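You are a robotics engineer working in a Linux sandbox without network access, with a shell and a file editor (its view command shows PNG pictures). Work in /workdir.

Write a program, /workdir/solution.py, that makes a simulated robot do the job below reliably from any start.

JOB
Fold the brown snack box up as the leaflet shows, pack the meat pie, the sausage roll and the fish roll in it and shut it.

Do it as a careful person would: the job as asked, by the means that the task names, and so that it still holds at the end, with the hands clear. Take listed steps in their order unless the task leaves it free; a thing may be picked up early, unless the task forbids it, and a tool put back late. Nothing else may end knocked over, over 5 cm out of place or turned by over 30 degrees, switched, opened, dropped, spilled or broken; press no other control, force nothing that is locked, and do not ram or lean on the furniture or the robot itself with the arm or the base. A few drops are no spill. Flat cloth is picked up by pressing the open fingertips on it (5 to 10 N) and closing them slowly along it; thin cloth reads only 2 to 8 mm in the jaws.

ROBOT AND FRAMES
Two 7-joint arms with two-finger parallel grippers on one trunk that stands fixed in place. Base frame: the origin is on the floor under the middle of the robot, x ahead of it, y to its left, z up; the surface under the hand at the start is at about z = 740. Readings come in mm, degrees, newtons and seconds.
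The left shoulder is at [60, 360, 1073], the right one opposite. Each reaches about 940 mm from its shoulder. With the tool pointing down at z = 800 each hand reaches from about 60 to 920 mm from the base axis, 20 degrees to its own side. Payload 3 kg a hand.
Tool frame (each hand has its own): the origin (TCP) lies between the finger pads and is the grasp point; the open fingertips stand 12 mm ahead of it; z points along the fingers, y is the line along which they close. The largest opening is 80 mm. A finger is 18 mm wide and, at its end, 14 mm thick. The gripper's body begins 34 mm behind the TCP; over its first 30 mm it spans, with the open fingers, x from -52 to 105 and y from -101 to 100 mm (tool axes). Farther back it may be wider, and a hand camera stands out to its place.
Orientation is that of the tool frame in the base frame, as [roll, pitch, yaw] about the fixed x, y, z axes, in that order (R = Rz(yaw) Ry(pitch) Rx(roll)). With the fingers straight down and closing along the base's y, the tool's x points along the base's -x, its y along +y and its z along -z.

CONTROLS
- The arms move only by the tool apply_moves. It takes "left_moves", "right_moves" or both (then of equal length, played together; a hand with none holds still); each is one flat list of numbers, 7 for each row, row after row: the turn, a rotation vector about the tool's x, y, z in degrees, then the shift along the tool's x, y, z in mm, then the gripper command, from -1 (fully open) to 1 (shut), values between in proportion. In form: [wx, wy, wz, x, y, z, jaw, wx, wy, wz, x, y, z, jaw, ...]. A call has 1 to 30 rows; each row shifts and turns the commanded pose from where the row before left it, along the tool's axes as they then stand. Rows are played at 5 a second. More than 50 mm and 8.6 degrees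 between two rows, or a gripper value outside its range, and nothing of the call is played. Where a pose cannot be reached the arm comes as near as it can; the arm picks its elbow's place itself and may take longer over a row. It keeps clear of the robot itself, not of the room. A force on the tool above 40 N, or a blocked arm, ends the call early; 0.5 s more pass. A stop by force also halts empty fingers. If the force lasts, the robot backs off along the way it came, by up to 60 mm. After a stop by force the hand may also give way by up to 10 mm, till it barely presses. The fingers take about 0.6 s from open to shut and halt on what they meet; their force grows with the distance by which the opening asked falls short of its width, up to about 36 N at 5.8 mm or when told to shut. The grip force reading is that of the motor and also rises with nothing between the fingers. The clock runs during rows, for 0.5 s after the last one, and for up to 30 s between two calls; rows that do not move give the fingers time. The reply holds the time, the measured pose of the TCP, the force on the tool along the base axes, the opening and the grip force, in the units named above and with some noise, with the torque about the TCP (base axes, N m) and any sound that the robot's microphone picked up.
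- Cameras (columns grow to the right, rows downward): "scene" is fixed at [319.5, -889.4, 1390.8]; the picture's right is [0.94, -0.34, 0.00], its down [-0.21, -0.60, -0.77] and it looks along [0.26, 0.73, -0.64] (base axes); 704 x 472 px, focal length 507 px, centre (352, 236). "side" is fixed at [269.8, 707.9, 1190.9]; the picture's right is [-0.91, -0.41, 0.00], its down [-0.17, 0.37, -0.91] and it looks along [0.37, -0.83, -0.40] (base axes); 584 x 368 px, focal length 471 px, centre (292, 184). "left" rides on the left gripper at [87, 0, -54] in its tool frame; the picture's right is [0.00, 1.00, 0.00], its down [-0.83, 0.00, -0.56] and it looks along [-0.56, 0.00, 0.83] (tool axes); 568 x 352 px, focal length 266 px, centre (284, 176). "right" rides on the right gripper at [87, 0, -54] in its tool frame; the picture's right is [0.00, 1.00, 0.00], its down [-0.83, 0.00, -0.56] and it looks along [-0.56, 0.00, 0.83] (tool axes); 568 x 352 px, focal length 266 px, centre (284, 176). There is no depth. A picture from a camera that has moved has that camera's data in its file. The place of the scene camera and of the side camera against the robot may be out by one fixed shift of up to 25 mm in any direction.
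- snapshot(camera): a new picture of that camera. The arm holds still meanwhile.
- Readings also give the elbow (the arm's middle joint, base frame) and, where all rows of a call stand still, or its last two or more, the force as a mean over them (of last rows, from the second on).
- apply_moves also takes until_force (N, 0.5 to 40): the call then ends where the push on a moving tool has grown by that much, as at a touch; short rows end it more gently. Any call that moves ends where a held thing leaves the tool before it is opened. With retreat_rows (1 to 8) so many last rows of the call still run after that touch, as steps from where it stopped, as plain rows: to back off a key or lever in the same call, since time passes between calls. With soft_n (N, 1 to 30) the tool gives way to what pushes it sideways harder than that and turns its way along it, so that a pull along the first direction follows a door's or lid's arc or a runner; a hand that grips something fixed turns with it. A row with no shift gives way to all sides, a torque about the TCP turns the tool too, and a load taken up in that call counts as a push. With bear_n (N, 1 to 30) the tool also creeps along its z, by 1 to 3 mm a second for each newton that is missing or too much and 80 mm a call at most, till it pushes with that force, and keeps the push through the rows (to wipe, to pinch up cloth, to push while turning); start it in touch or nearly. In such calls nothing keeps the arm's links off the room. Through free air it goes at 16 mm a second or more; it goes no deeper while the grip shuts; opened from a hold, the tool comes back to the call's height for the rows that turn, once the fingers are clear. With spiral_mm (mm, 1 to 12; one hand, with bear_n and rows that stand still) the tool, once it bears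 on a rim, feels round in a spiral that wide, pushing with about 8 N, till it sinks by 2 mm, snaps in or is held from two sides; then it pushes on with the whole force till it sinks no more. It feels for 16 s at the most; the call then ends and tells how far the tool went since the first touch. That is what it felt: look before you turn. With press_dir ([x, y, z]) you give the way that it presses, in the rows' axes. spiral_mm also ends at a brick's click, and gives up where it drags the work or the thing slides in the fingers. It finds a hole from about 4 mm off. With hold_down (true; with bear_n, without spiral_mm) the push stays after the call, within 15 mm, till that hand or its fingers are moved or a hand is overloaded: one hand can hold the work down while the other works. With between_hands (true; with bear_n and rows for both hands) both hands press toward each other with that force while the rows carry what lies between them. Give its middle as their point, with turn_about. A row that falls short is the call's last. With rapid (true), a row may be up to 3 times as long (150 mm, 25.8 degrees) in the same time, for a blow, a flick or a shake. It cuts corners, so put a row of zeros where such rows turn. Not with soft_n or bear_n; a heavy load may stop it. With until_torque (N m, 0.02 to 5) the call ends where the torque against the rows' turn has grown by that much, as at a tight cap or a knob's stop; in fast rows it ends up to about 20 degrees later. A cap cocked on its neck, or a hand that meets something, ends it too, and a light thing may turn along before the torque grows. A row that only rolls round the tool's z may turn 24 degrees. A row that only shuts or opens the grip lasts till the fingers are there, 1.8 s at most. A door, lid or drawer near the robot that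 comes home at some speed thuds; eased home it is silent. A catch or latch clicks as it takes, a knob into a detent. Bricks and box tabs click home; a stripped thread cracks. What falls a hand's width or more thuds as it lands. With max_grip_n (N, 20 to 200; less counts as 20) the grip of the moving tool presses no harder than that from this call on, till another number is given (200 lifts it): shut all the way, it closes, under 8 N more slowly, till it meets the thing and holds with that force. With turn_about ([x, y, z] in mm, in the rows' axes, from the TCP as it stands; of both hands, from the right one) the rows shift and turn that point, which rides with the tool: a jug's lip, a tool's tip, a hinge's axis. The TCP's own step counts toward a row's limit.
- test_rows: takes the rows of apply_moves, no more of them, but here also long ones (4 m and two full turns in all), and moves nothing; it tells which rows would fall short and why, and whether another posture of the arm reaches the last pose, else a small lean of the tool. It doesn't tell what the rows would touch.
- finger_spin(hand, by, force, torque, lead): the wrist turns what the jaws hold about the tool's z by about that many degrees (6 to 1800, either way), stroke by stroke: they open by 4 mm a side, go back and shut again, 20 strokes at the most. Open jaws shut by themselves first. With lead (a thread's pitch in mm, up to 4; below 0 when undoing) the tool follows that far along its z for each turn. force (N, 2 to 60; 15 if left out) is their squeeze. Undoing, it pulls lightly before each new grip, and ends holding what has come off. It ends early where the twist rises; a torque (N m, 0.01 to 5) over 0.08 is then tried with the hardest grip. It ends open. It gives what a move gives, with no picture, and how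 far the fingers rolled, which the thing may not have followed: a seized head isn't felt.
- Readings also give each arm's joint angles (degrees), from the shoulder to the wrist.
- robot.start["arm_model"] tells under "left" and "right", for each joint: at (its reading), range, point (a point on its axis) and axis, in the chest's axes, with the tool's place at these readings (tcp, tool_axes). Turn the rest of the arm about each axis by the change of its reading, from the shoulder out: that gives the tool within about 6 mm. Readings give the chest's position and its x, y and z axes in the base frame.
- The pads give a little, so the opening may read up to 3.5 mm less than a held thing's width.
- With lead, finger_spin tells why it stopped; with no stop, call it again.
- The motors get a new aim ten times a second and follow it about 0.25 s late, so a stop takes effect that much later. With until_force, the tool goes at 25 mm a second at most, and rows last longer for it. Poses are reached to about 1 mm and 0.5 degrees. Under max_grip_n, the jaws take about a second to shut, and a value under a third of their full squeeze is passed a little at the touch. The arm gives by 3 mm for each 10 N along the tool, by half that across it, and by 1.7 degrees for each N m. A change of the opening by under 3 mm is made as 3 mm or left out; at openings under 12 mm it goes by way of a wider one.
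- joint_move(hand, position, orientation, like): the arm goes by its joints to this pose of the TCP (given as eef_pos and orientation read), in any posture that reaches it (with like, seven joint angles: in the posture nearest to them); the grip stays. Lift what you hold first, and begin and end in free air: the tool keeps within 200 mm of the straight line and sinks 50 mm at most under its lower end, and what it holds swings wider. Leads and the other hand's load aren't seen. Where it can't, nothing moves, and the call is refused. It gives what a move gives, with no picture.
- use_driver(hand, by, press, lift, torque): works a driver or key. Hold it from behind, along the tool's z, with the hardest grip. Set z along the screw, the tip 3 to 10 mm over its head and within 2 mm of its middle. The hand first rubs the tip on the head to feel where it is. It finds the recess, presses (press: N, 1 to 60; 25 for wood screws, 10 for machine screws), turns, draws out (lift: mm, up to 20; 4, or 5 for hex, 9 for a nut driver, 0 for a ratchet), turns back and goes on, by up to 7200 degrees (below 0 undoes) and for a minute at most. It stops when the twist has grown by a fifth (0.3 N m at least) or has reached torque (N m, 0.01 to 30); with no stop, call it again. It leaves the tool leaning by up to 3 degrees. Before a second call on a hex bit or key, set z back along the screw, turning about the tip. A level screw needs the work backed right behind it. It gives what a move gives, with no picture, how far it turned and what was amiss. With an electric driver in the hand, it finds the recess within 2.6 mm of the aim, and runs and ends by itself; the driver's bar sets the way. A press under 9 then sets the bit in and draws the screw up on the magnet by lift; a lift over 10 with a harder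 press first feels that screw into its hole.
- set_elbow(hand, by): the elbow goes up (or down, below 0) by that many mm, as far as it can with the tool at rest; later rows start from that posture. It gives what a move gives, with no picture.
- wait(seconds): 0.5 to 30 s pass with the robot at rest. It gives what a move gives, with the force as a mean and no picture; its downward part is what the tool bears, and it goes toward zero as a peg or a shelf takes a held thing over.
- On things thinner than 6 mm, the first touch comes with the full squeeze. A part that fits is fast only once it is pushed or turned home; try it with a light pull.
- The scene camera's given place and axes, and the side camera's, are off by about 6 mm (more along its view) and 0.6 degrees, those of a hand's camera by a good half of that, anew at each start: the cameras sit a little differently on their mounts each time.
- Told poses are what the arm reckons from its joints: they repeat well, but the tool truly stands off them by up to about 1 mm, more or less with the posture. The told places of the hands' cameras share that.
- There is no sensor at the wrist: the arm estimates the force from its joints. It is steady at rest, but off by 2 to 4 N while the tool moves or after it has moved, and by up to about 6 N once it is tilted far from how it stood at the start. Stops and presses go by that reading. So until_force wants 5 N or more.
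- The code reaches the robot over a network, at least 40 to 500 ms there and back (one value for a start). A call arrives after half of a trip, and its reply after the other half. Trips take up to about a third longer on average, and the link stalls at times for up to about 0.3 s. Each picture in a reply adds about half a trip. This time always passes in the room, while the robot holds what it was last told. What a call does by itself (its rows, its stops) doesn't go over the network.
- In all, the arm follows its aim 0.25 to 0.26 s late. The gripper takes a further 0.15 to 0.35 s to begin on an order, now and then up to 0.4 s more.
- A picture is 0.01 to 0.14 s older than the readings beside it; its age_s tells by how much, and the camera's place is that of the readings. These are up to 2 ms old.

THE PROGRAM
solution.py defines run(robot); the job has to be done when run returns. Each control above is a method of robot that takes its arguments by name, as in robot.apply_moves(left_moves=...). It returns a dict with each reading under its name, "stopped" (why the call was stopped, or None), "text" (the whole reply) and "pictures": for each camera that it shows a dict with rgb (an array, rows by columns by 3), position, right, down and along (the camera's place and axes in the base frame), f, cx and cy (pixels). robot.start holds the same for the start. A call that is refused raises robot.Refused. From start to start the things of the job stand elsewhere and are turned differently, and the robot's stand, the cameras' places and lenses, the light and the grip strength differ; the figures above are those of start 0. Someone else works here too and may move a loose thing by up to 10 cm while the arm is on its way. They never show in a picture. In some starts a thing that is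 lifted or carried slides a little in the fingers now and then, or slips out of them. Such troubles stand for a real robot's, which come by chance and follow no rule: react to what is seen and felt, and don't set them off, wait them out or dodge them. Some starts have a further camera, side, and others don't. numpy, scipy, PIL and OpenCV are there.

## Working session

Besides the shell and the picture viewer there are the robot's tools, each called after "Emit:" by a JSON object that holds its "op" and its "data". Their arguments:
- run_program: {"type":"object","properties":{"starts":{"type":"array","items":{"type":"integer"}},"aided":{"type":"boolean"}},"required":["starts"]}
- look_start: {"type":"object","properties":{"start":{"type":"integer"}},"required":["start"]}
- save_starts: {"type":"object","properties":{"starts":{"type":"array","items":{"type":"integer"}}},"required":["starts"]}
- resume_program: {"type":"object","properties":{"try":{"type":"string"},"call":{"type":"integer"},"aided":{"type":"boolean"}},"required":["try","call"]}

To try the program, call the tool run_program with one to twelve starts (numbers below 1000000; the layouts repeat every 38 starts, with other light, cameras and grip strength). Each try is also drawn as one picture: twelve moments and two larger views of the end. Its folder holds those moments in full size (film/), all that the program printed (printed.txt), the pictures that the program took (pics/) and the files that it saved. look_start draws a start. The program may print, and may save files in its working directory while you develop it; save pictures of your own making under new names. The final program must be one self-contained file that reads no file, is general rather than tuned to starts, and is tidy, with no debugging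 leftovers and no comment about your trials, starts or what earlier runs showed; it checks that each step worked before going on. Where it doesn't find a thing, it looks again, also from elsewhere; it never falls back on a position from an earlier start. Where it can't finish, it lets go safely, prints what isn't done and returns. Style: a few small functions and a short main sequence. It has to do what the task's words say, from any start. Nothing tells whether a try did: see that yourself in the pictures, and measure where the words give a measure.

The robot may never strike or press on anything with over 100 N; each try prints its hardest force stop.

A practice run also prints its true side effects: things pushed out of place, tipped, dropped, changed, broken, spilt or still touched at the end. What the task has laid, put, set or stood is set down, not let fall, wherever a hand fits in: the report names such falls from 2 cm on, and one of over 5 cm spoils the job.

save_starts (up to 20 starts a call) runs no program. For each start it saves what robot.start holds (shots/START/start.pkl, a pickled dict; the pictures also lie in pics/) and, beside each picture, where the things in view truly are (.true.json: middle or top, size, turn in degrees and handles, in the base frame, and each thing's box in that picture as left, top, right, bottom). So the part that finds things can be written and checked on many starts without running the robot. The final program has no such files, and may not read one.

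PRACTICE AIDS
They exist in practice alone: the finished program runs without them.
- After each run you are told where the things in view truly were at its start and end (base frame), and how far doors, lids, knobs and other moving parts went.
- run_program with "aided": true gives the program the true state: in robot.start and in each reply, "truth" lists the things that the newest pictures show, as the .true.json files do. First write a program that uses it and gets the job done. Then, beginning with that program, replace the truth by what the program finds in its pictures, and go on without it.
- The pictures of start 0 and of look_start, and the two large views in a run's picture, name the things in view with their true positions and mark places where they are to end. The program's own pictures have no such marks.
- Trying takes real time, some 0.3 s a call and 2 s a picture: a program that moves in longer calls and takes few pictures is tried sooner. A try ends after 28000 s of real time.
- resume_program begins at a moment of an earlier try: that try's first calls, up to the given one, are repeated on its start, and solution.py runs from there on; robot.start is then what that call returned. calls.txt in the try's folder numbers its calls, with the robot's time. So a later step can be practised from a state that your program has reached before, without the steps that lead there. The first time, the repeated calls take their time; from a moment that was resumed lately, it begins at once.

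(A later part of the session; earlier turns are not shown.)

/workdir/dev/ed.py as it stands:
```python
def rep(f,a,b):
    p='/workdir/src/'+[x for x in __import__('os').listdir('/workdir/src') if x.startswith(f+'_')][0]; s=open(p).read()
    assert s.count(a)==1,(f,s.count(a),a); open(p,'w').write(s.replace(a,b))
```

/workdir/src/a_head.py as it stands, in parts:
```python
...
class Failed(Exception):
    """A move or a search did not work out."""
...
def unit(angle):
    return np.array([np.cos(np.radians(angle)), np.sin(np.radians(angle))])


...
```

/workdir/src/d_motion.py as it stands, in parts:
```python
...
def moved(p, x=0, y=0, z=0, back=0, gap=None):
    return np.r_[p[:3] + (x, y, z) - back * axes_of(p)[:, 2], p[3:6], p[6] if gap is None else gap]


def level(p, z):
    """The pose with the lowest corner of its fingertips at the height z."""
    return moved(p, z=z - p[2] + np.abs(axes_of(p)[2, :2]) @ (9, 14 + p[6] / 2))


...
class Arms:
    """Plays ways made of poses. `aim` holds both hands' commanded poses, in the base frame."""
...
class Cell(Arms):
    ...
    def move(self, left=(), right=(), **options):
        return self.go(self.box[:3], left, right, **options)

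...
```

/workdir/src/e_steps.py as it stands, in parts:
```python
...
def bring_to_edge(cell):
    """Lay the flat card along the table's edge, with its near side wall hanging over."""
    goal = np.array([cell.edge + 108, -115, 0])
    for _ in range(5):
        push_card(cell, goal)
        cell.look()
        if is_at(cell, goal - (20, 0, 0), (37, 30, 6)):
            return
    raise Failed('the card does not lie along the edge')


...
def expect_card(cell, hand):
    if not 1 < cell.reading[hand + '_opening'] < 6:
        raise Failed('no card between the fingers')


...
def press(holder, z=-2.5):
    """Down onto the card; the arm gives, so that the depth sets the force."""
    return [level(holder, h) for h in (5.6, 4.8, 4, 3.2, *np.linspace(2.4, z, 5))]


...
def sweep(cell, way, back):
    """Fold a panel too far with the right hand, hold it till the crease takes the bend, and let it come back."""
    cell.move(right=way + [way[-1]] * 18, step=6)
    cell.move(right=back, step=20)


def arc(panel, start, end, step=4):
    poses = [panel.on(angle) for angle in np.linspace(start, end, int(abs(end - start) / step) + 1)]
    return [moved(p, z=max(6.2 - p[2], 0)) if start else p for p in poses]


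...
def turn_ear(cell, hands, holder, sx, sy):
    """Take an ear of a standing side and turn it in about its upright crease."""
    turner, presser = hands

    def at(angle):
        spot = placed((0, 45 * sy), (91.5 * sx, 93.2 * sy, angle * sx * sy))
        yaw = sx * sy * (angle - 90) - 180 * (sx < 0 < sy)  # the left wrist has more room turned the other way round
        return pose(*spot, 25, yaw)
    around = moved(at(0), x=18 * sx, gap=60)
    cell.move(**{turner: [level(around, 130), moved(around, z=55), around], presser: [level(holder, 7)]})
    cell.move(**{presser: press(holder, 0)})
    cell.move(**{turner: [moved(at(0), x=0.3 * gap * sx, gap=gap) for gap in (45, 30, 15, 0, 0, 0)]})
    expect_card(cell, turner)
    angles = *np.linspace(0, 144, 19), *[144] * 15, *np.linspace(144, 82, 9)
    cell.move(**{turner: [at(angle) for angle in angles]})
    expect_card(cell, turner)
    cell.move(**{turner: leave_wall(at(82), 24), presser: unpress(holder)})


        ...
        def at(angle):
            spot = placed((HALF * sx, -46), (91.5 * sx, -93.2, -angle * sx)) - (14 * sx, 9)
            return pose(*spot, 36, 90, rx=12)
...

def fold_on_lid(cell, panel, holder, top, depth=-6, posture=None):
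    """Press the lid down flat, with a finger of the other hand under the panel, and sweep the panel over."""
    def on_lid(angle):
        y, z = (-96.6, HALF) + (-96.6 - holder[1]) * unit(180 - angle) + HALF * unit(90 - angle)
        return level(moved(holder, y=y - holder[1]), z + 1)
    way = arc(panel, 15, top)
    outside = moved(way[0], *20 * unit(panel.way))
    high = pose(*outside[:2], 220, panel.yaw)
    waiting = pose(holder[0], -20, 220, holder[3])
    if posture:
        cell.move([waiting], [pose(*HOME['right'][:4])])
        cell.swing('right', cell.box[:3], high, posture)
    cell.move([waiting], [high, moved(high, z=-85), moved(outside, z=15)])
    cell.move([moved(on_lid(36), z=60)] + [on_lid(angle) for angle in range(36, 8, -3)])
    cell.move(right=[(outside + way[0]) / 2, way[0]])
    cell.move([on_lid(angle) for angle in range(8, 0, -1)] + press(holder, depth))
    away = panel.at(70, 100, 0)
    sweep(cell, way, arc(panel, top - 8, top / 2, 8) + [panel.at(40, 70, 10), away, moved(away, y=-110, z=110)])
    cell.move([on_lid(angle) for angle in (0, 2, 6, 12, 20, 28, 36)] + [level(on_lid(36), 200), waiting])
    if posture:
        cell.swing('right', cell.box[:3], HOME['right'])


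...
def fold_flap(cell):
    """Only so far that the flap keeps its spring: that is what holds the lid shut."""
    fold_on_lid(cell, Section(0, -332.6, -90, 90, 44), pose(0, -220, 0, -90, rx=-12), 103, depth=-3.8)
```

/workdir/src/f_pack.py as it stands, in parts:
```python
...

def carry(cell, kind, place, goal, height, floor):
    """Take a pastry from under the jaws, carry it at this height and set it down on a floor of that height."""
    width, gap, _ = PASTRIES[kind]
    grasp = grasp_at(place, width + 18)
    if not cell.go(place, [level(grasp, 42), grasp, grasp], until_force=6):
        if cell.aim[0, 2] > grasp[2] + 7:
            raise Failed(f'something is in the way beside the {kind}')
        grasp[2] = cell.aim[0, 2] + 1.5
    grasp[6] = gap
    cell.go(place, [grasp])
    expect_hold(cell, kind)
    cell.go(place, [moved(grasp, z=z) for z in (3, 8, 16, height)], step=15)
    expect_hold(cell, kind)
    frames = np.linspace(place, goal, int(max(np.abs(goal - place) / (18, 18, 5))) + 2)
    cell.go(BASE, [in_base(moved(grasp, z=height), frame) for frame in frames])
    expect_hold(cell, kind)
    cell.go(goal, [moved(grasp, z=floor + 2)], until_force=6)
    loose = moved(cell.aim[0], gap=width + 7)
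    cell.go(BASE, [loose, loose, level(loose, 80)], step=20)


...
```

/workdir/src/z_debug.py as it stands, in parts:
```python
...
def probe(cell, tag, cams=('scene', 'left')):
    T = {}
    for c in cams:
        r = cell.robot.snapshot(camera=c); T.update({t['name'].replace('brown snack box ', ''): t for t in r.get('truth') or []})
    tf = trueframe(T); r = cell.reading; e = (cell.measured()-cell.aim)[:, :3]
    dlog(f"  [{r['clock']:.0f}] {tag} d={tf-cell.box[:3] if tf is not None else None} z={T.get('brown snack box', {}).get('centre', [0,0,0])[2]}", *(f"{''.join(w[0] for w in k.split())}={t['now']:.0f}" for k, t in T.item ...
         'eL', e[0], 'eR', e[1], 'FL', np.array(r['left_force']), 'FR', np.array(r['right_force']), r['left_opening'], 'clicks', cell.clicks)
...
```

Emit:
{"op": "run_program", "data": {"starts": [27,34,35,31,28,6], "aided": true}}

```text
start 27: the program ran to its end; ended at 728 s after 314 calls; force stops 0; side effects: none; picture: runs/091_start27/film.png
truly, at the start (base frame, mm): brown snack box middle [569.0, -95.0, 741.0], turned -150.0 degrees; meat pie middle [422.0, 224.0, 753.0], turned 30.0 degrees; brown snack box inside top [570.0, -96.0, 743.0], turned -150.0 degrees; sausage roll middle [735.0, 234.0, 753.0], turned 107.0 degrees; fish roll middle [578.0, 320.0, 752.0], turned 176.0 degrees; brown snack box left back ear middle [732.0, -143.0, 741.0], turned to 0.0 degrees (shut 90.0, open 0.0); brown snack box left side middle [672.0, -36.0, 741.0], turned to 0.0 degrees (shut 90.0, open 0.0); brown snack box back wall middle [630.0, -202.0, 741.0], turned to -0.0 degrees (shut 90.0, open 0.0); brown snack box left lid wing middle [784.0, -254.0, 741.0], turned to 0.0 degrees (shut 90.0, open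 0.0); brown snack box lid middle [688.0, -304.0, 741.0], turned to 0.0 degrees (shut 90.0, open 0.0); leaflet middle [941.0, -103.0, 873.0], turned -83.0 degrees; brown snack box left front ear middle [611.0, 70.0, 741.0], turned to -0.0 degrees (shut 90.0, open 0.0); brown snack box right back ear middle [527.0, -260.0, 741.0], turned to 0.0 degrees (shut 90.0, open 0.0); brown snack box right side middle [466.0, -153.0, 741.0], turned to 0.0 degrees (shut 90.0, open 0.0); brown snack box front wall middle [508.0, 13.0, 741.0], turned to -0.0 degrees (shut 90.0, open 0.0); brown snack box wall top middle [493.0, 38.0, 741.0], turned to -0.0 degrees (shut 90.0, open 0.0)
truly, at the end (base frame, mm): brown snack box middle [497.0, -19.0, 741.0], turned 180.0 degrees; meat pie middle [460.0, 0.0, 756.0], turned -90.0 degrees; brown snack box inside top [497.0, -20.0, 743.0], turned 180.0 degrees; sausage roll middle [543.0, 1.0, 756.0], turned 90.0 degrees; fish roll middle [504.0, -79.0, 755.0], turned 180.0 degrees; brown snack box wall top middle [497.0, 75.0, 795.0], turned to 87.9 degrees (shut 90.0, open 0.0); brown snack box right front ear middle [435.0, 75.0, 768.0], turned to 89.6 degrees (shut 90.0, open 0.0); brown snack box front wall middle [497.0, 78.0, 768.0], turned to 89.5 degrees (shut 90.0, open 0.0); brown snack box inner wall middle [497.0, 72.0, 769.0], turned to 92.5 degrees (shut 90.0, open 0.0); brown snack box lid flap middle [497.0, 67.0, 768.0], turned to 85.7 degrees (shut 90.0, open 0.0); brown snack box right lid wing middle [410.0, -22.0, 772.0], turned to 89.9 degrees (shut 90.0, open 0.0); brown snack box right side middle [406.0, -18.0, 768.0], turned to 90.2 degrees (shut 90.0, open 0.0); brown snack box lid middle [497.0, -25.0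, 793.0], turned to 92.9 degrees (shut 90.0, open 0.0); brown snack box left front ear middle [560.0, 75.0, 768.0], turned to 89.6 degrees (shut 90.0, open 0.0); brown snack box back wall middle [497.0, -116.0, 768.0], turned to 88.4 degrees (shut 90.0, open 0.0); brown snack box left back ear middle [559.0, -109.0, 768.0], turned to 95.4 degrees (shut 90.0, open 0.0)
truly, parts that move: brown snack box left back ear turns from 90 (shut) to 0 (open) degrees: 0 at the start, -53.8 to 168.5 on the way, 95.4 at the end; brown snack box left side turns from 90 (shut) to 0 (open) degrees: 0 at the start, 0 to 155.1 on the way, 89.4 at the end; brown snack box back wall turns from 90 (shut) to 0 (open) degrees: -0 at the start, -5.8 to 90.6 on the way, 88.4 at the end; brown snack box left lid wing turns from 90 (shut) to 0 (open) degrees: 0 at the start, 0 to 161.2 on the way, 91.7 at the end; brown snack box lid turns from 90 (shut) to 0 (open) degrees: 0 at the start, -2.1 to 92.9 on the way, 92.9 at the end; brown snack box left front ear turns from 90 (shut) to 0 (open) degrees: -0 at the start, -59.3 to 143.3 on the way, 89.6 at the end; brown snack box right back ear turns from 90 (shut) to 0 (open) degrees: 0 at the start, -68.2 to 168.3 on the way, 95.8 at the end; brown snack box right side turns from 90 (shut) to 0 (open) degrees: 0 at the start, 0 to 157.8 on the way, 90.2 at the end
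The box is folded, packed and shut.

start 34: the program ran to its end; ended at 617 s after 254 calls; force stops 0; side effects: none; picture: runs/091_start34/film.png
truly, at the start (base frame, mm): brown snack box middle [677.0, -123.0, 741.0], turned -164.0 degrees; meat pie middle [612.0, 270.0, 753.0], turned 49.0 degrees; brown snack box inside top [677.0, -125.0, 743.0], turned -164.0 degrees; sausage roll middle [723.0, 307.0, 753.0], turned 81.0 degrees; fish roll middle [796.0, 133.0, 752.0], turned 22.0 degrees; brown snack box right side middle [563.0, -156.0, 741.0], turned to 0.0 degrees (shut 90.0, open 0.0); brown snack box right back ear middle [597.0, -274.0, 741.0], turned to 0.0 degrees (shut 90.0, open 0.0); brown snack box right front ear middle [530.0, -38.0, 741.0], turned to -0.0 degrees (shut 90.0, open 0.0); brown snack box back wall middle [711.0, -242.0, 741.0], turned to -0.0 degrees (shut 90.0, open 0.0); brown snack box front wall middle [643.0, -5.0, 741.0], turned to -0.0 degrees (shut 90.0, open 0.0); brown snack box right lid wing middle [640.0, -388.0, 741.0], turned to 0.0 degrees (shut 90.0, open 0.0); brown snack box wall top middle [635.0, 24.0, 741.0], turned to -0.0 degrees (shut 90.0, open 0.0); brown snack box inner wall middle [626.0, 52.0, 741.0], turned to -0.0 degrees (shut 90.0, open 0.0); brown snack box lid middle [743.0, -355.0, 741.0], turned to 0.0 degrees (shut 90.0, open 0.0); brown snack box left side middle [790.0, -91.0, 741.0], turned to 0.0 degrees (shut 90.0, open 0.0); brown snack box left back ear middle [824.0, -209.0, 741.0], turned to 0.0 degrees (shut 90.0, open 0.0)
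truly, at the end (base frame, mm): brown snack box middle [566.0, 4.0, 741.0], turned -143.0 degrees; meat pie middle [612.0, 270.0, 753.0], turned 49.0 degrees; brown snack box inside top [567.0, 2.0, 743.0], turned -143.0 degrees; sausage roll middle [723.0, 307.0, 753.0], turned 81.0 degrees; fish roll middle [809.0, 254.0, 752.0], turned -90.0 degrees; brown snack box lid flap middle [770.0, -268.0, 828.0], turned to 1.2 degrees (shut 90.0, open 0.0); brown snack box wall top middle [510.0, 79.0, 795.0], turned to 84.0 degrees (shut 90.0, open 0.0); brown snack box right front ear middle [460.0, 41.0, 768.0], turned to 89.6 degrees (shut 90.0, open 0.0); brown snack box lid middle [706.0, -182.0, 790.0], turned to -1.9 degrees (shut 90.0, open 0.0); brown snack box left lid wing middle [794.0, -120.0, 792.0], turned to 1.4 degrees (shut 90.0, open 0.0); brown snack box front wall middle [508.0, 81.0, 768.0], turned to 89.5 degrees (shut 90.0, open 0.0); brown snack box inner wall middle [512.0, 76.0, 769.0], turned to 95.2 degrees (shut 90.0, open 0.0); brown snack box right lid wing middle [621.0, -250.0, 792.0], turned to 0.0 degrees (shut 90.0, open 0.0); brown snack box right side middle [493.0, -51.0, 768.0], turned to 89.9 degrees (shut 90.0, open 0.0); brown snack box left front ear middle [560.0, 116.0, 769.0], turned to 89.6 degrees (shut 90.0, open 0.0); brown snack box back wall middle [639.0, -93.0, 751.0], turned to 20.9 degrees (shut 90.0, open 0.0)
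truly, parts that move: brown snack box right side turns from 90 (shut) to 0 (open) degrees: 0 at the start, 0 to 155.7 on the way, 89.9 at the end; brown snack box right back ear turns from 90 (shut) to 0 (open) degrees: 0 at the start, -61.3 to 169.9 on the way, 96.8 at the end; brown snack box right front ear turns from 90 (shut) to 0 (open) degrees: -0 at the start, -61.4 to 144.2 on the way, 89.6 at the end; brown snack box back wall turns from 90 (shut) to 0 (open) degrees: -0 at the start, -6.5 to 22.7 on the way, 20.9 at the end; brown snack box front wall turns from 90 (shut) to 0 (open) degrees: -0 at the start, -0.1 to 90.7 on the way, 89.5 at the end; brown snack box right lid wing turns from 90 (shut) to 0 (open) degrees: 0 at the start, 0 to 10.2 on the way, 0 at the end; brown snack box wall top turns from 90 (shut) to 0 (open) degrees: -0 at the start, -0 to 142.1 on the way, 84 at the end; brown snack box inner wall turns from 90 (shut) to 0 (open) degrees: -0 at the start, -9.4 to 106.7 on the way, 95.2 at the end
Could not fold the near wing: the near wing stands at -2 degrees.
Could not fold the near wing: the near wing stands at -2 degrees.

start 35: the program ran to its end; ended at 880 s after 380 calls; force stops 0; side effects: none; picture: runs/091_start35/film.png
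truly, at the start (base frame, mm): brown snack box middle [633.0, -260.0, 741.0], turned 147.0 degrees; meat pie middle [568.0, 111.0, 753.0], turned -79.0 degrees; brown snack box inside top [632.0, -262.0, 743.0], turned 147.0 degrees; sausage roll middle [712.0, 93.0, 753.0], turned 25.0 degrees; fish roll middle [839.0, 12.0, 752.0], turned 145.0 degrees; brown snack box back wall middle [565.0, -363.0, 741.0], turned to -0.0 degrees (shut 90.0, open 0.0); brown snack box left side middle [731.0, -325.0, 741.0], turned to -0.0 degrees (shut 90.0, open 0.0); brown snack box left back ear middle [663.0, -428.0, 741.0], turned to 0.0 degrees (shut 90.0, open 0.0); brown snack box right side middle [534.0, -195.0, 741.0], turned to 0.0 degrees (shut 90.0, open 0.0); brown snack box right back ear middle [467.0, -297.0, 741.0], turned to 0.0 degrees (shut 90.0, open 0.0); brown snack box front wall middle [701.0, -157.0, 741.0], turned to -0.0 degrees (shut 90.0, open 0.0); brown snack box lid middle [499.0, -461.0, 741.0], turned to 0.0 degrees (shut 90.0, open 0.0); brown snack box left front ear middle [799.0, -223.0, 741.0], turned to -0.0 degrees (shut 90.0, open 0.0); brown snack box wall top middle [717.0, -132.0, 741.0], turned to -0.0 degrees (shut 90.0, open 0.0); brown snack box left lid wing middle [588.0, -524.0, 741.0], turned to 0.0 degrees (shut 90.0, open 0.0); brown snack box right front ear middle [602.0, -93.0, 741.0], turned to -0.0 degrees (shut 90.0, open 0.0)
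truly, at the end (base frame, mm): brown snack box middle [588.0, -19.0, 741.0], turned 180.0 degrees; meat pie middle [550.0, -2.0, 756.0], turned -91.0 degrees; brown snack box inside top [588.0, -21.0, 743.0], turned 180.0 degrees; sausage roll middle [634.0, 1.0, 756.0], turned -90.0 degrees; fish roll middle [592.0, -81.0, 755.0], turned -179.0 degrees; brown snack box wall top middle [589.0, 74.0, 795.0], turned to 85.7 degrees (shut 90.0, open 0.0); brown snack box right front ear middle [526.0, 75.0, 768.0], turned to 89.6 degrees (shut 90.0, open 0.0); brown snack box front wall middle [589.0, 78.0, 768.0], turned to 89.5 degrees (shut 90.0, open 0.0); brown snack box inner wall middle [589.0, 71.0, 769.0], turned to 94.5 degrees (shut 90.0, open 0.0); brown snack box lid flap middle [589.0, 67.0, 766.0], turned to 84.3 degrees (shut 90.0, open 0.0); brown snack box right side middle [497.0, -18.0, 768.0], turned to 90.0 degrees (shut 90.0, open 0.0); brown snack box right lid wing middle [502.0, -23.0, 770.0], turned to 93.4 degrees (shut 90.0, open 0.0); brown snack box lid middle [588.0, -26.0, 791.0], turned to 94.3 degrees (shut 90.0, open 0.0); brown snack box left front ear middle [651.0, 74.0, 768.0], turned to 89.6 degrees (shut 90.0, open 0.0); brown snack box back wall middle [587.0, -117.0, 768.0], turned to 87.8 degrees (shut 90.0, open 0.0); brown snack box left back ear middle [650.0, -113.0, 768.0], turned to 89.8 degrees (shut 90.0, open 0.0)
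truly, parts that move: brown snack box back wall turns from 90 (shut) to 0 (open) degrees: -0 at the start, -4.7 to 90.6 on the way, 87.8 at the end; brown snack box left side turns from 90 (shut) to 0 (open) degrees: -0 at the start, -0 to 155.2 on the way, 89.8 at the end; brown snack box left back ear turns from 90 (shut) to 0 (open) degrees: 0 at the start, -55.1 to 165.7 on the way, 89.8 at the end; brown snack box right side turns from 90 (shut) to 0 (open) degrees: 0 at the start, 0 to 156.4 on the way, 90 at the end; brown snack box right back ear turns from 90 (shut) to 0 (open) degrees: 0 at the start, -63.6 to 171.8 on the way, 90.1 at the end; brown snack box front wall turns from 90 (shut) to 0 (open) degrees: -0 at the start, -2.6 to 90.8 on the way, 89.5 at the end; brown snack box lid turns from 90 (shut) to 0 (open) degrees: 0 at the start, -2 to 94.3 on the way, 94.3 at the end; brown snack box left front ear turns from 90 (shut) to 0 (open) degrees: -0 at the start, -59.7 to 144.3 on the way, 89.6 at the end
The box is folded, packed and shut.

start 31: the program ran to its end; ended at 687 s after 288 calls; force stops 0; side effects: none; picture: runs/091_start31/film.png
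truly, at the start (base frame, mm): brown snack box middle [652.0, -130.0, 741.0], turned 179.0 degrees; meat pie middle [750.0, 296.0, 753.0], turned 159.0 degrees; brown snack box inside top [652.0, -131.0, 743.0], turned 179.0 degrees; sausage roll middle [712.0, 181.0, 753.0], turned -138.0 degrees; fish roll middle [858.0, 128.0, 752.0], turned -159.0 degrees; brown snack box back wall middle [649.0, -253.0, 741.0], turned to -0.0 degrees (shut 90.0, open 0.0); brown snack box lid middle [647.0, -371.0, 741.0], turned to 0.0 degrees (shut 90.0, open 0.0); brown snack box right back ear middle [531.0, -250.0, 741.0], turned to 0.0 degrees (shut 90.0, open 0.0); brown snack box left back ear middle [767.0, -254.0, 741.0], turned to 0.0 degrees (shut 90.0, open 0.0); brown snack box right lid wing middle [539.0, -373.0, 741.0], turned to 0.0 degrees (shut 90.0, open 0.0); brown snack box left lid wing middle [755.0, -376.0, 741.0], turned to 0.0 degrees (shut 90.0, open 0.0); brown snack box right side middle [533.0, -128.0, 741.0], turned to -0.0 degrees (shut 90.0, open 0.0); brown snack box left side middle [770.0, -132.0, 741.0], turned to 0.0 degrees (shut 90.0, open 0.0); brown snack box lid flap middle [645.0, -484.0, 741.0], turned to 0.0 degrees (shut 90.0, open 0.0); brown snack box front wall middle [654.0, -6.0, 741.0], turned to -0.0 degrees (shut 90.0, open 0.0); brown snack box right front ear middle [536.0, -5.0, 741.0], turned to -0.0 degrees (shut 90.0, open 0.0)
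truly, at the end (base frame, mm): brown snack box middle [565.0, 4.0, 741.0], turned -144.0 degrees; meat pie middle [750.0, 296.0, 753.0], turned 159.0 degrees; brown snack box inside top [566.0, 2.0, 743.0], turned -144.0 degrees; sausage roll middle [640.0, 254.0, 753.0], turned 90.0 degrees; fish roll middle [820.0, 398.0, 752.0], turned 90.0 degrees; brown snack box lid flap middle [766.0, -268.0, 832.0], turned to 1.3 degrees (shut 90.0, open 0.0); brown snack box wall top middle [510.0, 79.0, 795.0], turned to 84.4 degrees (shut 90.0, open 0.0); brown snack box right front ear middle [460.0, 42.0, 768.0], turned to 89.6 degrees (shut 90.0, open 0.0); brown snack box lid middle [703.0, -183.0, 793.0], turned to -1.7 degrees (shut 90.0, open 0.0); brown snack box left lid wing middle [792.0, -121.0, 795.0], turned to 1.4 degrees (shut 90.0, open 0.0); brown snack box front wall middle [508.0, 82.0, 768.0], turned to 89.5 degrees (shut 90.0, open 0.0); brown snack box inner wall middle [512.0, 76.0, 769.0], turned to 94.8 degrees (shut 90.0, open 0.0); brown snack box right lid wing middle [618.0, -249.0, 794.0], turned to 0.0 degrees (shut 90.0, open 0.0); brown snack box right side middle [492.0, -50.0, 768.0], turned to 90.3 degrees (shut 90.0, open 0.0); brown snack box left front ear middle [560.0, 116.0, 769.0], turned to 89.6 degrees (shut 90.0, open 0.0); brown snack box back wall middle [638.0, -94.0, 751.0], turned to 21.8 degrees (shut 90.0, open 0.0)
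truly, parts that move: brown snack box back wall turns from 90 (shut) to 0 (open) degrees: -0 at the start, -4.8 to 22.2 on the way, 21.8 at the end; brown snack box lid turns from 90 (shut) to 0 (open) degrees: 0 at the start, -1.9 to 12.6 on the way, -1.7 at the end; brown snack box right back ear turns from 90 (shut) to 0 (open) degrees: 0 at the start, -70.7 to 168.5 on the way, 96.2 at the end; brown snack box left back ear turns from 90 (shut) to 0 (open) degrees: 0 at the start, -53.5 to 167.3 on the way, 95.7 at the end; brown snack box right lid wing turns from 90 (shut) to 0 (open) degrees: 0 at the start, 0 to 10.5 on the way, 0 at the end; brown snack box left lid wing turns from 90 (shut) to 0 (open) degrees: 0 at the start, 0 to 3.9 on the way, 1.4 at the end; brown snack box right side turns from 90 (shut) to 0 (open) degrees: -0 at the start, -0 to 158.6 on the way, 90.3 at the end; brown snack box left side turns from 90 (shut) to 0 (open) degrees: 0 at the start, 0 to 154.6 on the way, 88.9 at the end
Could not turn in the front ears: no card between the fingers.
Could not fold the near wing: the near wing stands at -1 degrees.
Could not fold the near wing: the near wing stands at -2 degrees.

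start 28: the program ran to its end; ended at 827 s after 364 calls; force stops 0; side effects: none; picture: runs/091_start28/film.png
truly, at the start (base frame, mm): brown snack box middle [732.0, -231.0, 741.0], turned 179.0 degrees; meat pie middle [587.0, 100.0, 753.0], turned 97.0 degrees; brown snack box inside top [732.0, -233.0, 743.0], turned 179.0 degrees; sausage roll middle [857.0, 64.0, 753.0], turned -128.0 degrees; fish roll middle [722.0, 290.0, 752.0], turned 75.0 degrees; brown snack box right side middle [614.0, -230.0, 741.0], turned to 0.0 degrees (shut 90.0, open 0.0); brown snack box right back ear middle [612.0, -353.0, 741.0], turned to 0.0 degrees (shut 90.0, open 0.0); brown snack box right front ear middle [615.0, -108.0, 741.0], turned to -0.0 degrees (shut 90.0, open 0.0); brown snack box back wall middle [730.0, -355.0, 741.0], turned to -0.0 degrees (shut 90.0, open 0.0); brown snack box right lid wing middle [621.0, -475.0, 741.0], turned to 0.0 degrees (shut 90.0, open 0.0); brown snack box front wall middle [733.0, -108.0, 741.0], turned to -0.0 degrees (shut 90.0, open 0.0); brown snack box wall top middle [734.0, -78.0, 741.0], turned to -0.0 degrees (shut 90.0, open 0.0); brown snack box inner wall middle [734.0, -49.0, 741.0], turned to -0.0 degrees (shut 90.0, open 0.0); brown snack box lid middle [729.0, -473.0, 741.0], turned to 0.0 degrees (shut 90.0, open 0.0); brown snack box left side middle [850.0, -233.0, 741.0], turned to 0.0 degrees (shut 90.0, open 0.0); brown snack box left back ear middle [848.0, -355.0, 741.0], turned to 0.0 degrees (shut 90.0, open 0.0)
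truly, at the end (base frame, mm): brown snack box middle [588.0, -20.0, 741.0], turned 180.0 degrees; meat pie middle [552.0, -4.0, 756.0], turned 90.0 degrees; brown snack box inside top [588.0, -22.0, 743.0], turned 180.0 degrees; sausage roll middle [635.0, 0.0, 756.0], turned -90.0 degrees; fish roll middle [592.0, -83.0, 755.0], turned -180.0 degrees; brown snack box wall top middle [589.0, 73.0, 795.0], turned to 87.2 degrees (shut 90.0, open 0.0); brown snack box right front ear middle [527.0, 73.0, 768.0], turned to 89.6 degrees (shut 90.0, open 0.0); brown snack box front wall middle [589.0, 77.0, 768.0], turned to 89.5 degrees (shut 90.0, open 0.0); brown snack box inner wall middle [589.0, 70.0, 769.0], turned to 92.9 degrees (shut 90.0, open 0.0); brown snack box lid flap middle [589.0, 65.0, 767.0], turned to 84.7 degrees (shut 90.0, open 0.0); brown snack box right side middle [497.0, -20.0, 768.0], turned to 90.1 degrees (shut 90.0, open 0.0); brown snack box right lid wing middle [502.0, -24.0, 771.0], turned to 92.0 degrees (shut 90.0, open 0.0); brown snack box lid middle [588.0, -27.0, 792.0], turned to 94.1 degrees (shut 90.0, open 0.0); brown snack box left front ear middle [651.0, 73.0, 768.0], turned to 89.6 degrees (shut 90.0, open 0.0); brown snack box back wall middle [588.0, -118.0, 768.0], turned to 87.7 degrees (shut 90.0, open 0.0); brown snack box left back ear middle [650.0, -114.0, 768.0], turned to 89.5 degrees (shut 90.0, open 0.0)
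truly, parts that move: brown snack box right side turns from 90 (shut) to 0 (open) degrees: 0 at the start, 0 to 158.4 on the way, 90.1 at the end; brown snack box right back ear turns from 90 (shut) to 0 (open) degrees: 0 at the start, -69.9 to 170.6 on the way, 89.7 at the end; brown snack box right front ear turns from 90 (shut) to 0 (open) degrees: -0 at the start, -69.9 to 144.1 on the way, 89.6 at the end; brown snack box back wall turns from 90 (shut) to 0 (open) degrees: -0 at the start, -4 to 90.6 on the way, 87.7 at the end; brown snack box right lid wing turns from 90 (shut) to 0 (open) degrees: 0 at the start, 0 to 161.4 on the way, 92 at the end; brown snack box front wall turns from 90 (shut) to 0 (open) degrees: -0 at the start, -0.3 to 90.6 on the way, 89.5 at the end; brown snack box wall top turns from 90 (shut) to 0 (open) degrees: -0 at the start, -0.1 to 145.3 on the way, 87.2 at the end; brown snack box inner wall turns from 90 (shut) to 0 (open) degrees: -0 at the start, -8 to 109 on the way, 92.9 at the end
The box is folded, packed and shut.

start 6: the program ran to its end; ended at 934 s after 376 calls; force stops 0; side effects: none; picture: runs/091_start6/film.png
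truly, at the start (base frame, mm): brown snack box middle [640.0, -184.0, 741.0], turned 176.0 degrees; meat pie middle [544.0, 131.0, 753.0], turned 65.0 degrees; brown snack box inside top [640.0, -186.0, 743.0], turned 176.0 degrees; sausage roll middle [818.0, 57.0, 753.0], turned -96.0 degrees; fish roll middle [671.0, 144.0, 752.0], turned 16.0 degrees; brown snack box right back ear middle [514.0, -298.0, 741.0], turned to 0.0 degrees (shut 90.0, open 0.0); brown snack box back wall middle [632.0, -307.0, 741.0], turned to -0.0 degrees (shut 90.0, open 0.0); brown snack box right lid wing middle [515.0, -421.0, 741.0], turned to 0.0 degrees (shut 90.0, open 0.0); brown snack box lid middle [623.0, -425.0, 741.0], turned to 0.0 degrees (shut 90.0, open 0.0); brown snack box right side middle [523.0, -176.0, 741.0], turned to 0.0 degrees (shut 90.0, open 0.0); brown snack box left back ear middle [749.0, -315.0, 741.0], turned to 0.0 degrees (shut 90.0, open 0.0); brown snack box left lid wing middle [731.0, -436.0, 741.0], turned to 0.0 degrees (shut 90.0, open 0.0); brown snack box left side middle [758.0, -193.0, 741.0], turned to 0.0 degrees (shut 90.0, open 0.0); brown snack box lid flap middle [615.0, -538.0, 741.0], turned to 0.0 degrees (shut 90.0, open 0.0); brown snack box right front ear middle [531.0, -54.0, 741.0], turned to -0.0 degrees (shut 90.0, open 0.0); brown snack box front wall middle [649.0, -61.0, 741.0], turned to -0.0 degrees (shut 90.0, open 0.0)
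truly, at the end (base frame, mm): brown snack box middle [533.0, -21.0, 741.0], turned 180.0 degrees; meat pie middle [496.0, -5.0, 756.0], turned 90.0 degrees; brown snack box inside top [533.0, -23.0, 743.0], turned 180.0 degrees; sausage roll middle [579.0, -1.0, 756.0], turned -90.0 degrees; fish roll middle [544.0, -82.0, 755.0], turned 1.0 degrees; brown snack box wall top middle [533.0, 72.0, 795.0], turned to 86.1 degrees (shut 90.0, open 0.0); brown snack box right front ear middle [471.0, 72.0, 768.0], turned to 89.6 degrees (shut 90.0, open 0.0); brown snack box front wall middle [533.0, 75.0, 768.0], turned to 89.5 degrees (shut 90.0, open 0.0); brown snack box inner wall middle [533.0, 68.0, 769.0], turned to 93.5 degrees (shut 90.0, open 0.0); brown snack box lid flap middle [533.0, 64.0, 766.0], turned to 85.2 degrees (shut 90.0, open 0.0); brown snack box right side middle [441.0, -21.0, 768.0], turned to 90.1 degrees (shut 90.0, open 0.0); brown snack box right lid wing middle [448.0, -26.0, 770.0], turned to 95.5 degrees (shut 90.0, open 0.0); brown snack box lid middle [533.0, -28.0, 791.0], turned to 94.2 degrees (shut 90.0, open 0.0); brown snack box left front ear middle [595.0, 72.0, 768.0], turned to 89.6 degrees (shut 90.0, open 0.0); brown snack box back wall middle [533.0, -119.0, 768.0], turned to 87.8 degrees (shut 90.0, open 0.0); brown snack box left back ear middle [595.0, -115.0, 768.0], turned to 90.4 degrees (shut 90.0, open 0.0)
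truly, parts that move: brown snack box right back ear turns from 90 (shut) to 0 (open) degrees: 0 at the start, -66.9 to 169 on the way, 90.3 at the end; brown snack box back wall turns from 90 (shut) to 0 (open) degrees: -0 at the start, -8.6 to 90.7 on the way, 87.8 at the end; brown snack box right lid wing turns from 90 (shut) to 0 (open) degrees: 0 at the start, 0 to 167.3 on the way, 95.5 at the end; brown snack box lid turns from 90 (shut) to 0 (open) degrees: 0 at the start, -2 to 94.2 on the way, 94.2 at the end; brown snack box right side turns from 90 (shut) to 0 (open) degrees: 0 at the start, 0 to 157.5 on the way, 90.1 at the end; brown snack box left back ear turns from 90 (shut) to 0 (open) degrees: 0 at the start, -54.8 to 167.2 on the way, 90.4 at the end; brown snack box left lid wing turns from 90 (shut) to 0 (open) degrees: 0 at the start, 0 to 162 on the way, 92.4 at the end; brown snack box left side turns from 90 (shut) to 0 (open) degrees: 0 at the start, 0 to 155.2 on the way, 89.6 at the end
Could not fold the far wing: the far wing stands at -2 degrees.
The box is folded, packed and shut.
```

```bash
cd /workdir; python dev/lg.py 091_start34 "roll the" s | cut -c1-250; python dev/lg.py 091_start31 "turn in the front" s | cut -c1-250;  python dev/lg.py 091_start6 "raise the back" s | cut -c1-250
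```

```text
== 091_start34 ['  edge 530.0']
[370] roll the inner wall over  [406.1] L 0,92,15,0,-6,0,0 e 0,1,-1 F -2,-1,3 9.9/34 q 40,2,4,36 | R 0,-135,2,90,20,0,0 e 2,0,4 F 3,2,13 0.0/26 q -17,17,34,-122 | heard: click, click
 [418] look [ 562.3 -199.3 -2.9] err [ 0. -1. -0.1] n=225 fwl=89/90 iw=177/179 nfe=90/90 fs=91/? ffe=84/90 q3 24 7
[418] tuck in the back ears  [432] look [629.9 -9.6 0.2] err [-1.3 -1.5 0.2] n=311 nfe=85/90 ffe=84/90 q3 32 26
 [464] look [630.3 -10.3 0.3] err [-1. -1.5 0.1] n=303 nfe=84/90 nbe=96/? ffe=84/90 fbe=96/95 q3 33 28
[464] raise the back wall  [500] look [630.7 -9.4 0.4] err [-0.9 -1.1 0.1] n=275 bw=22/22 nfe=83/90 ffe=84/90 q3 33 25
[500] fold the near wing  [514] look [565. -0.1 36.1] err [-1. -1.1 -0. ] n=231 nfe=83/90 ffe=85/90 q3 20 29
 [564] look [564.8 1.3 36.8] err [-0.6 -1.3 0.2] n=224 nfe=83/90 ffe=85/90 q3 18 17
 [616] look [565. 2.6 37. ] err [-1. -1.4 -0. ] n=230 nfe=83/90 ffe=85/90 q3 20 17

== 091_start31 ['  edge 531.1']
[241] turn in the front ears  FAILED no card between the fingers
 [276] look [ 572.1 -196.5 0.6] err [ 0.8 -2.8 -0.1] n=192 ns=91/86 ffe=80/78 q3 25 28
 [303] look [ 572.6 -197.7 0.7] err [ 1.2 -2.4 -0.2] n=197 nfe=80/82 q3 32 29
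[303] turn in the back ears  [351] look [ 575.1 -200.6 0.5] err [ 1.3 -2.4 -0.5] n=191 nbe=80/? fbe=80/82 q3 32 28
[351] fold the inner wall  [380] look [ 576.1 -200.7 0.4] err [ 1.3 -1.9 -0.2] n=217 iw=84/82 q3 27 27
[380] raise the front wall  [405] look [ 575.9 -204.2 0.6] err [ 1.1 -2. 0.1] n=198 fwl=46/47 iw=81/79 ns=91/86 fs=84/? q3 21 26
[405] roll the inner wall over  [470.9] L 0,92,15,0,-6,0,0 e 0,1,0 F -1,2,2 10.4/24 q 41,1,6,37 | R 0,-135,2,90,20,0,0 e 2,0,4 F 1,-1,8 0.0/13 q -31,28,10,-108 | heard: click, click
 [482] look [ 577.7 -205.8 0.3] err [ 1.4 -1. -0.4] n=232 fwl=89/90 iw=177/179 nfe=90/90 fs=91/? ffe=85/90 q3 27 27
[482] tuck in the back ears  [496] look [631. -9.2 0.3] err [ 0.7 -0.9 -0. ] n=283 nfe=85/90 ffe=84/90 q3 38 32
 [530] look [630.2 -9.5 0.4] err [-0.5 -1.2 -0.1] n=310 nfe=84/90 nbe=96/? ffe=84/90 fbe=96/96 q3 27 34
[530] raise the back wall  [567] look [629.6 -9.3 0.1] err [ 0.5 -0.8 0. ] n=258 bw=21/22 nfe=83/90 ffe=83/90 q3 26 32
[567] fold the near wing  [582] look [565.2 -0.5 35.8] err [ 0.4 -0.9 0. ] n=223 nfe=83/90 ffe=85/90 q3 22 34
 [634] look [565.6 1.3 35.9] err [ 0.6 -0.7 -0.3] n=229 nfe=83/90 ffe=85/90 q3 23 17
 [686] look [565.9 3.1 36.4] err [ 0.5 -0.8 -0.1] n=232 nfe=83/90 ffe=85/90 q3 19 17

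== 091_start6 ['  edge 430.4']
[512] raise the back wall  [550] look [556.2 -8.4 1.8] err [-0.2 1.5 0.3] n=334 bw=21/23 nfe=84/90 ffe=84/90 q3 28 20
[550] fold the near wing  [565] look [496.9 -0.1 36. ] err [-0.2 0.8 0.3] n=265 nfe=84/90 ffe=83/90 q3 22 24
 [617] look [496.9 1.2 36.6] err [-0.1 1.2 0.4] n=284 nw=96/96 nfe=84/90 ffe=83/90 q3 23 23
[617] fold the far wing  [634] look [502.9 -23.8 0.2] err [ 2.3 2.1 -0. ] n=233 nfe=84/90 ffe=84/90 q3 25 19
 [681] look [503.5 -22.8 -0.1] err [2.9 1.8 0.2] n=242 nfe=84/90 ffe=85/90 q3 27 25
 [727] look [502.2 -22.9 -0.3] err [2.3 1.6 0.2] n=229 nfe=84/90 fw=95/92 ffe=85/90 q3 29 24
[727] fold the flap  [764] look [502.7 -22.7 -0.1] err [2.3 2. 0.2] n=258 fl=58/61 nfe=84/90 ffe=85/90 q3 29 18
[764] pack the meat pie  [775] look [534.6 -24.9 0.1] err [-0.1 1.7 0.4] n=368 nfe=83/90 fs=89/? fw=92/92 ffe=84/90 q3 27 18
 [805.9] L -37,19,7,-90,0,0,50 e -1,0,1 F 1,1,1 50.2/2 q 21,17,-23,-34 | R 20,-420,250,90,0,0,80 e -1,0,0 F 1,-1,0 80.0/0 q -19,9,1,-100 | stopped in row 2 (left hand): the force on the tool changed by as much as was asked; the commanded pose now lie
[810] pack the sausage roll  [838.8] L 46,19,7,-90,0,0,35 e 0,-1,20 F 0,0,-1 35.3/1 q 23,12,-14,-46 | R 20,-420,250,90,0,0,80 e 0,0,0 F 2,2,-1 80.0/0 q -19,9,1,-100 | stopped in row 2 (left hand): the force on the tool changed by as much as was asked
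[842] pack the fish roll  [883] look [533. -22.2 -0.1] err [-0.4 2.1 0.1] n=373 nfe=83/90 ffe=84/90 q3 26 16
[883] shut the lid  [933] look [535. -20.1 0.4] err [2.1 1.2 0.5] n=409 bw=89/88 l=89/94 fl=90/85 nfe=82/90 fs=92/? ffe=84/90 fbe=96/90 q3 30 18
```

```bash
cd /workdir; python - <<'E'
exec(open('/workdir/dev/ed.py').read())
rep('e','''    way = arc(panel, 15, top)
    outside = moved(way[0], *20 * unit(panel.way))
''','''    way = arc(panel, 24, top)
    outside = moved(way[0], *24 * unit(panel.way))
''')
rep('e','''    cell.move([moved(on_lid(36), z=60)] + [on_lid(angle) for angle in range(36, 8, -3)])
    cell.move(right=[(outside + way[0]) / 2, way[0]])
    cell.move([on_lid(angle) for angle in range(8, 0, -1)] + press(holder, depth))
    away = panel.at(70, 100, 0)
    sweep(cell, way, arc''','''    cell.move([moved(on_lid(36), z=60)] + [on_lid(angle) for angle in np.linspace(36, ajar, 9)])
    cell.move(right=[moved(outside, z=4), (outside + way[0]) / 2, way[0]])
    cell.move([on_lid(angle) for angle in np.linspace(ajar, 1, 10)] + press(holder, depth),
              list(np.linspace(way[0], way[2], 10)))
    away = panel.at(70, 100, 0)
    sweep(cell, way[2:], arc''')
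rep('e','def fold_on_lid(cell, panel, holder, top, depth=-6, posture=None):','def fold_on_lid(cell, panel, holder, top, depth=-6, ajar=13, posture=None):')
rep('e','103, depth=-3.8)','103, depth=-3.8, ajar=8)')
rep('e','''    cell.move(**{turner: [moved(at(0), x=0.3 * gap * sx, gap=gap) for gap in (45, 30, 15, 0, 0, 0)]})''',
'''    cell.move(**{turner: [moved(at(0), x=x * sx, gap=gap) for x, gap in ((12, 44), (6, 28), (0, 16), (0, 0), (0, 0))]})''')
rep('e','''    for _ in range(5):
        for lean in (0, 0, 6, 12, 6, 0):''','''    for _ in range(8):
        for lean in (0, 0, 7, 14, 7, 0):''')
rep('e',"""    if not 1 < cell.reading[hand + '_opening'] < 6:
        raise Failed('no card between the fingers')""","""    opening = cell.reading[hand + '_opening']
    if not 1 < opening < 6:
        raise Failed(f'the fingers stand {opening} mm apart, so they do not hold the card')""")
rep('f','''    if not cell.go(place, [level(grasp, 42), grasp, grasp], until_force=6):
        if cell.aim[0, 2] > grasp[2] + 7:
            raise Failed(f'something is in the way beside the {kind}')
        grasp[2] = cell.aim[0, 2] + 1.5
    grasp[6] = gap
''','''    cell.go(place, [level(grasp, 42)])
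    grasp[2], grasp[6] = lower(cell, place, grasp), gap
''')
rep('f','''    cell.go(goal, [moved(grasp, z=floor + 2)], until_force=6)
''','''    lower(cell, goal, moved(grasp, z=floor + 2))
''')
rep('f','''def carry(''','''def lower(cell, frame, p):
    """Go down to a pose, or to a touch just short of it. Returns a height at which the hand is free."""
    for _ in range(4):
        if cell.go(frame, [p, p], until_force=6):
            return p[2]
        if cell.aim[0, 2] < p[2] + 7:
            return cell.aim[0, 2] + 1.5
    raise Failed('something is in the way under the hand')


def carry(''')
E
cat > dev/x3.py <<'E'
_go = Arms.go
def go(self, frame, left=(), right=(), **kw):
    r = _go(self, frame, left, right, **kw)
    if 'wing' in STEP[0] and self.aim[:, 2].max() < 60: probe(self, f'n{len(left)},{len(right)}', ('scene',))
    return r
Arms.go = go
E
python mk.py tries=2 extra=dev/x3.py
```

```text
1156 lines
```

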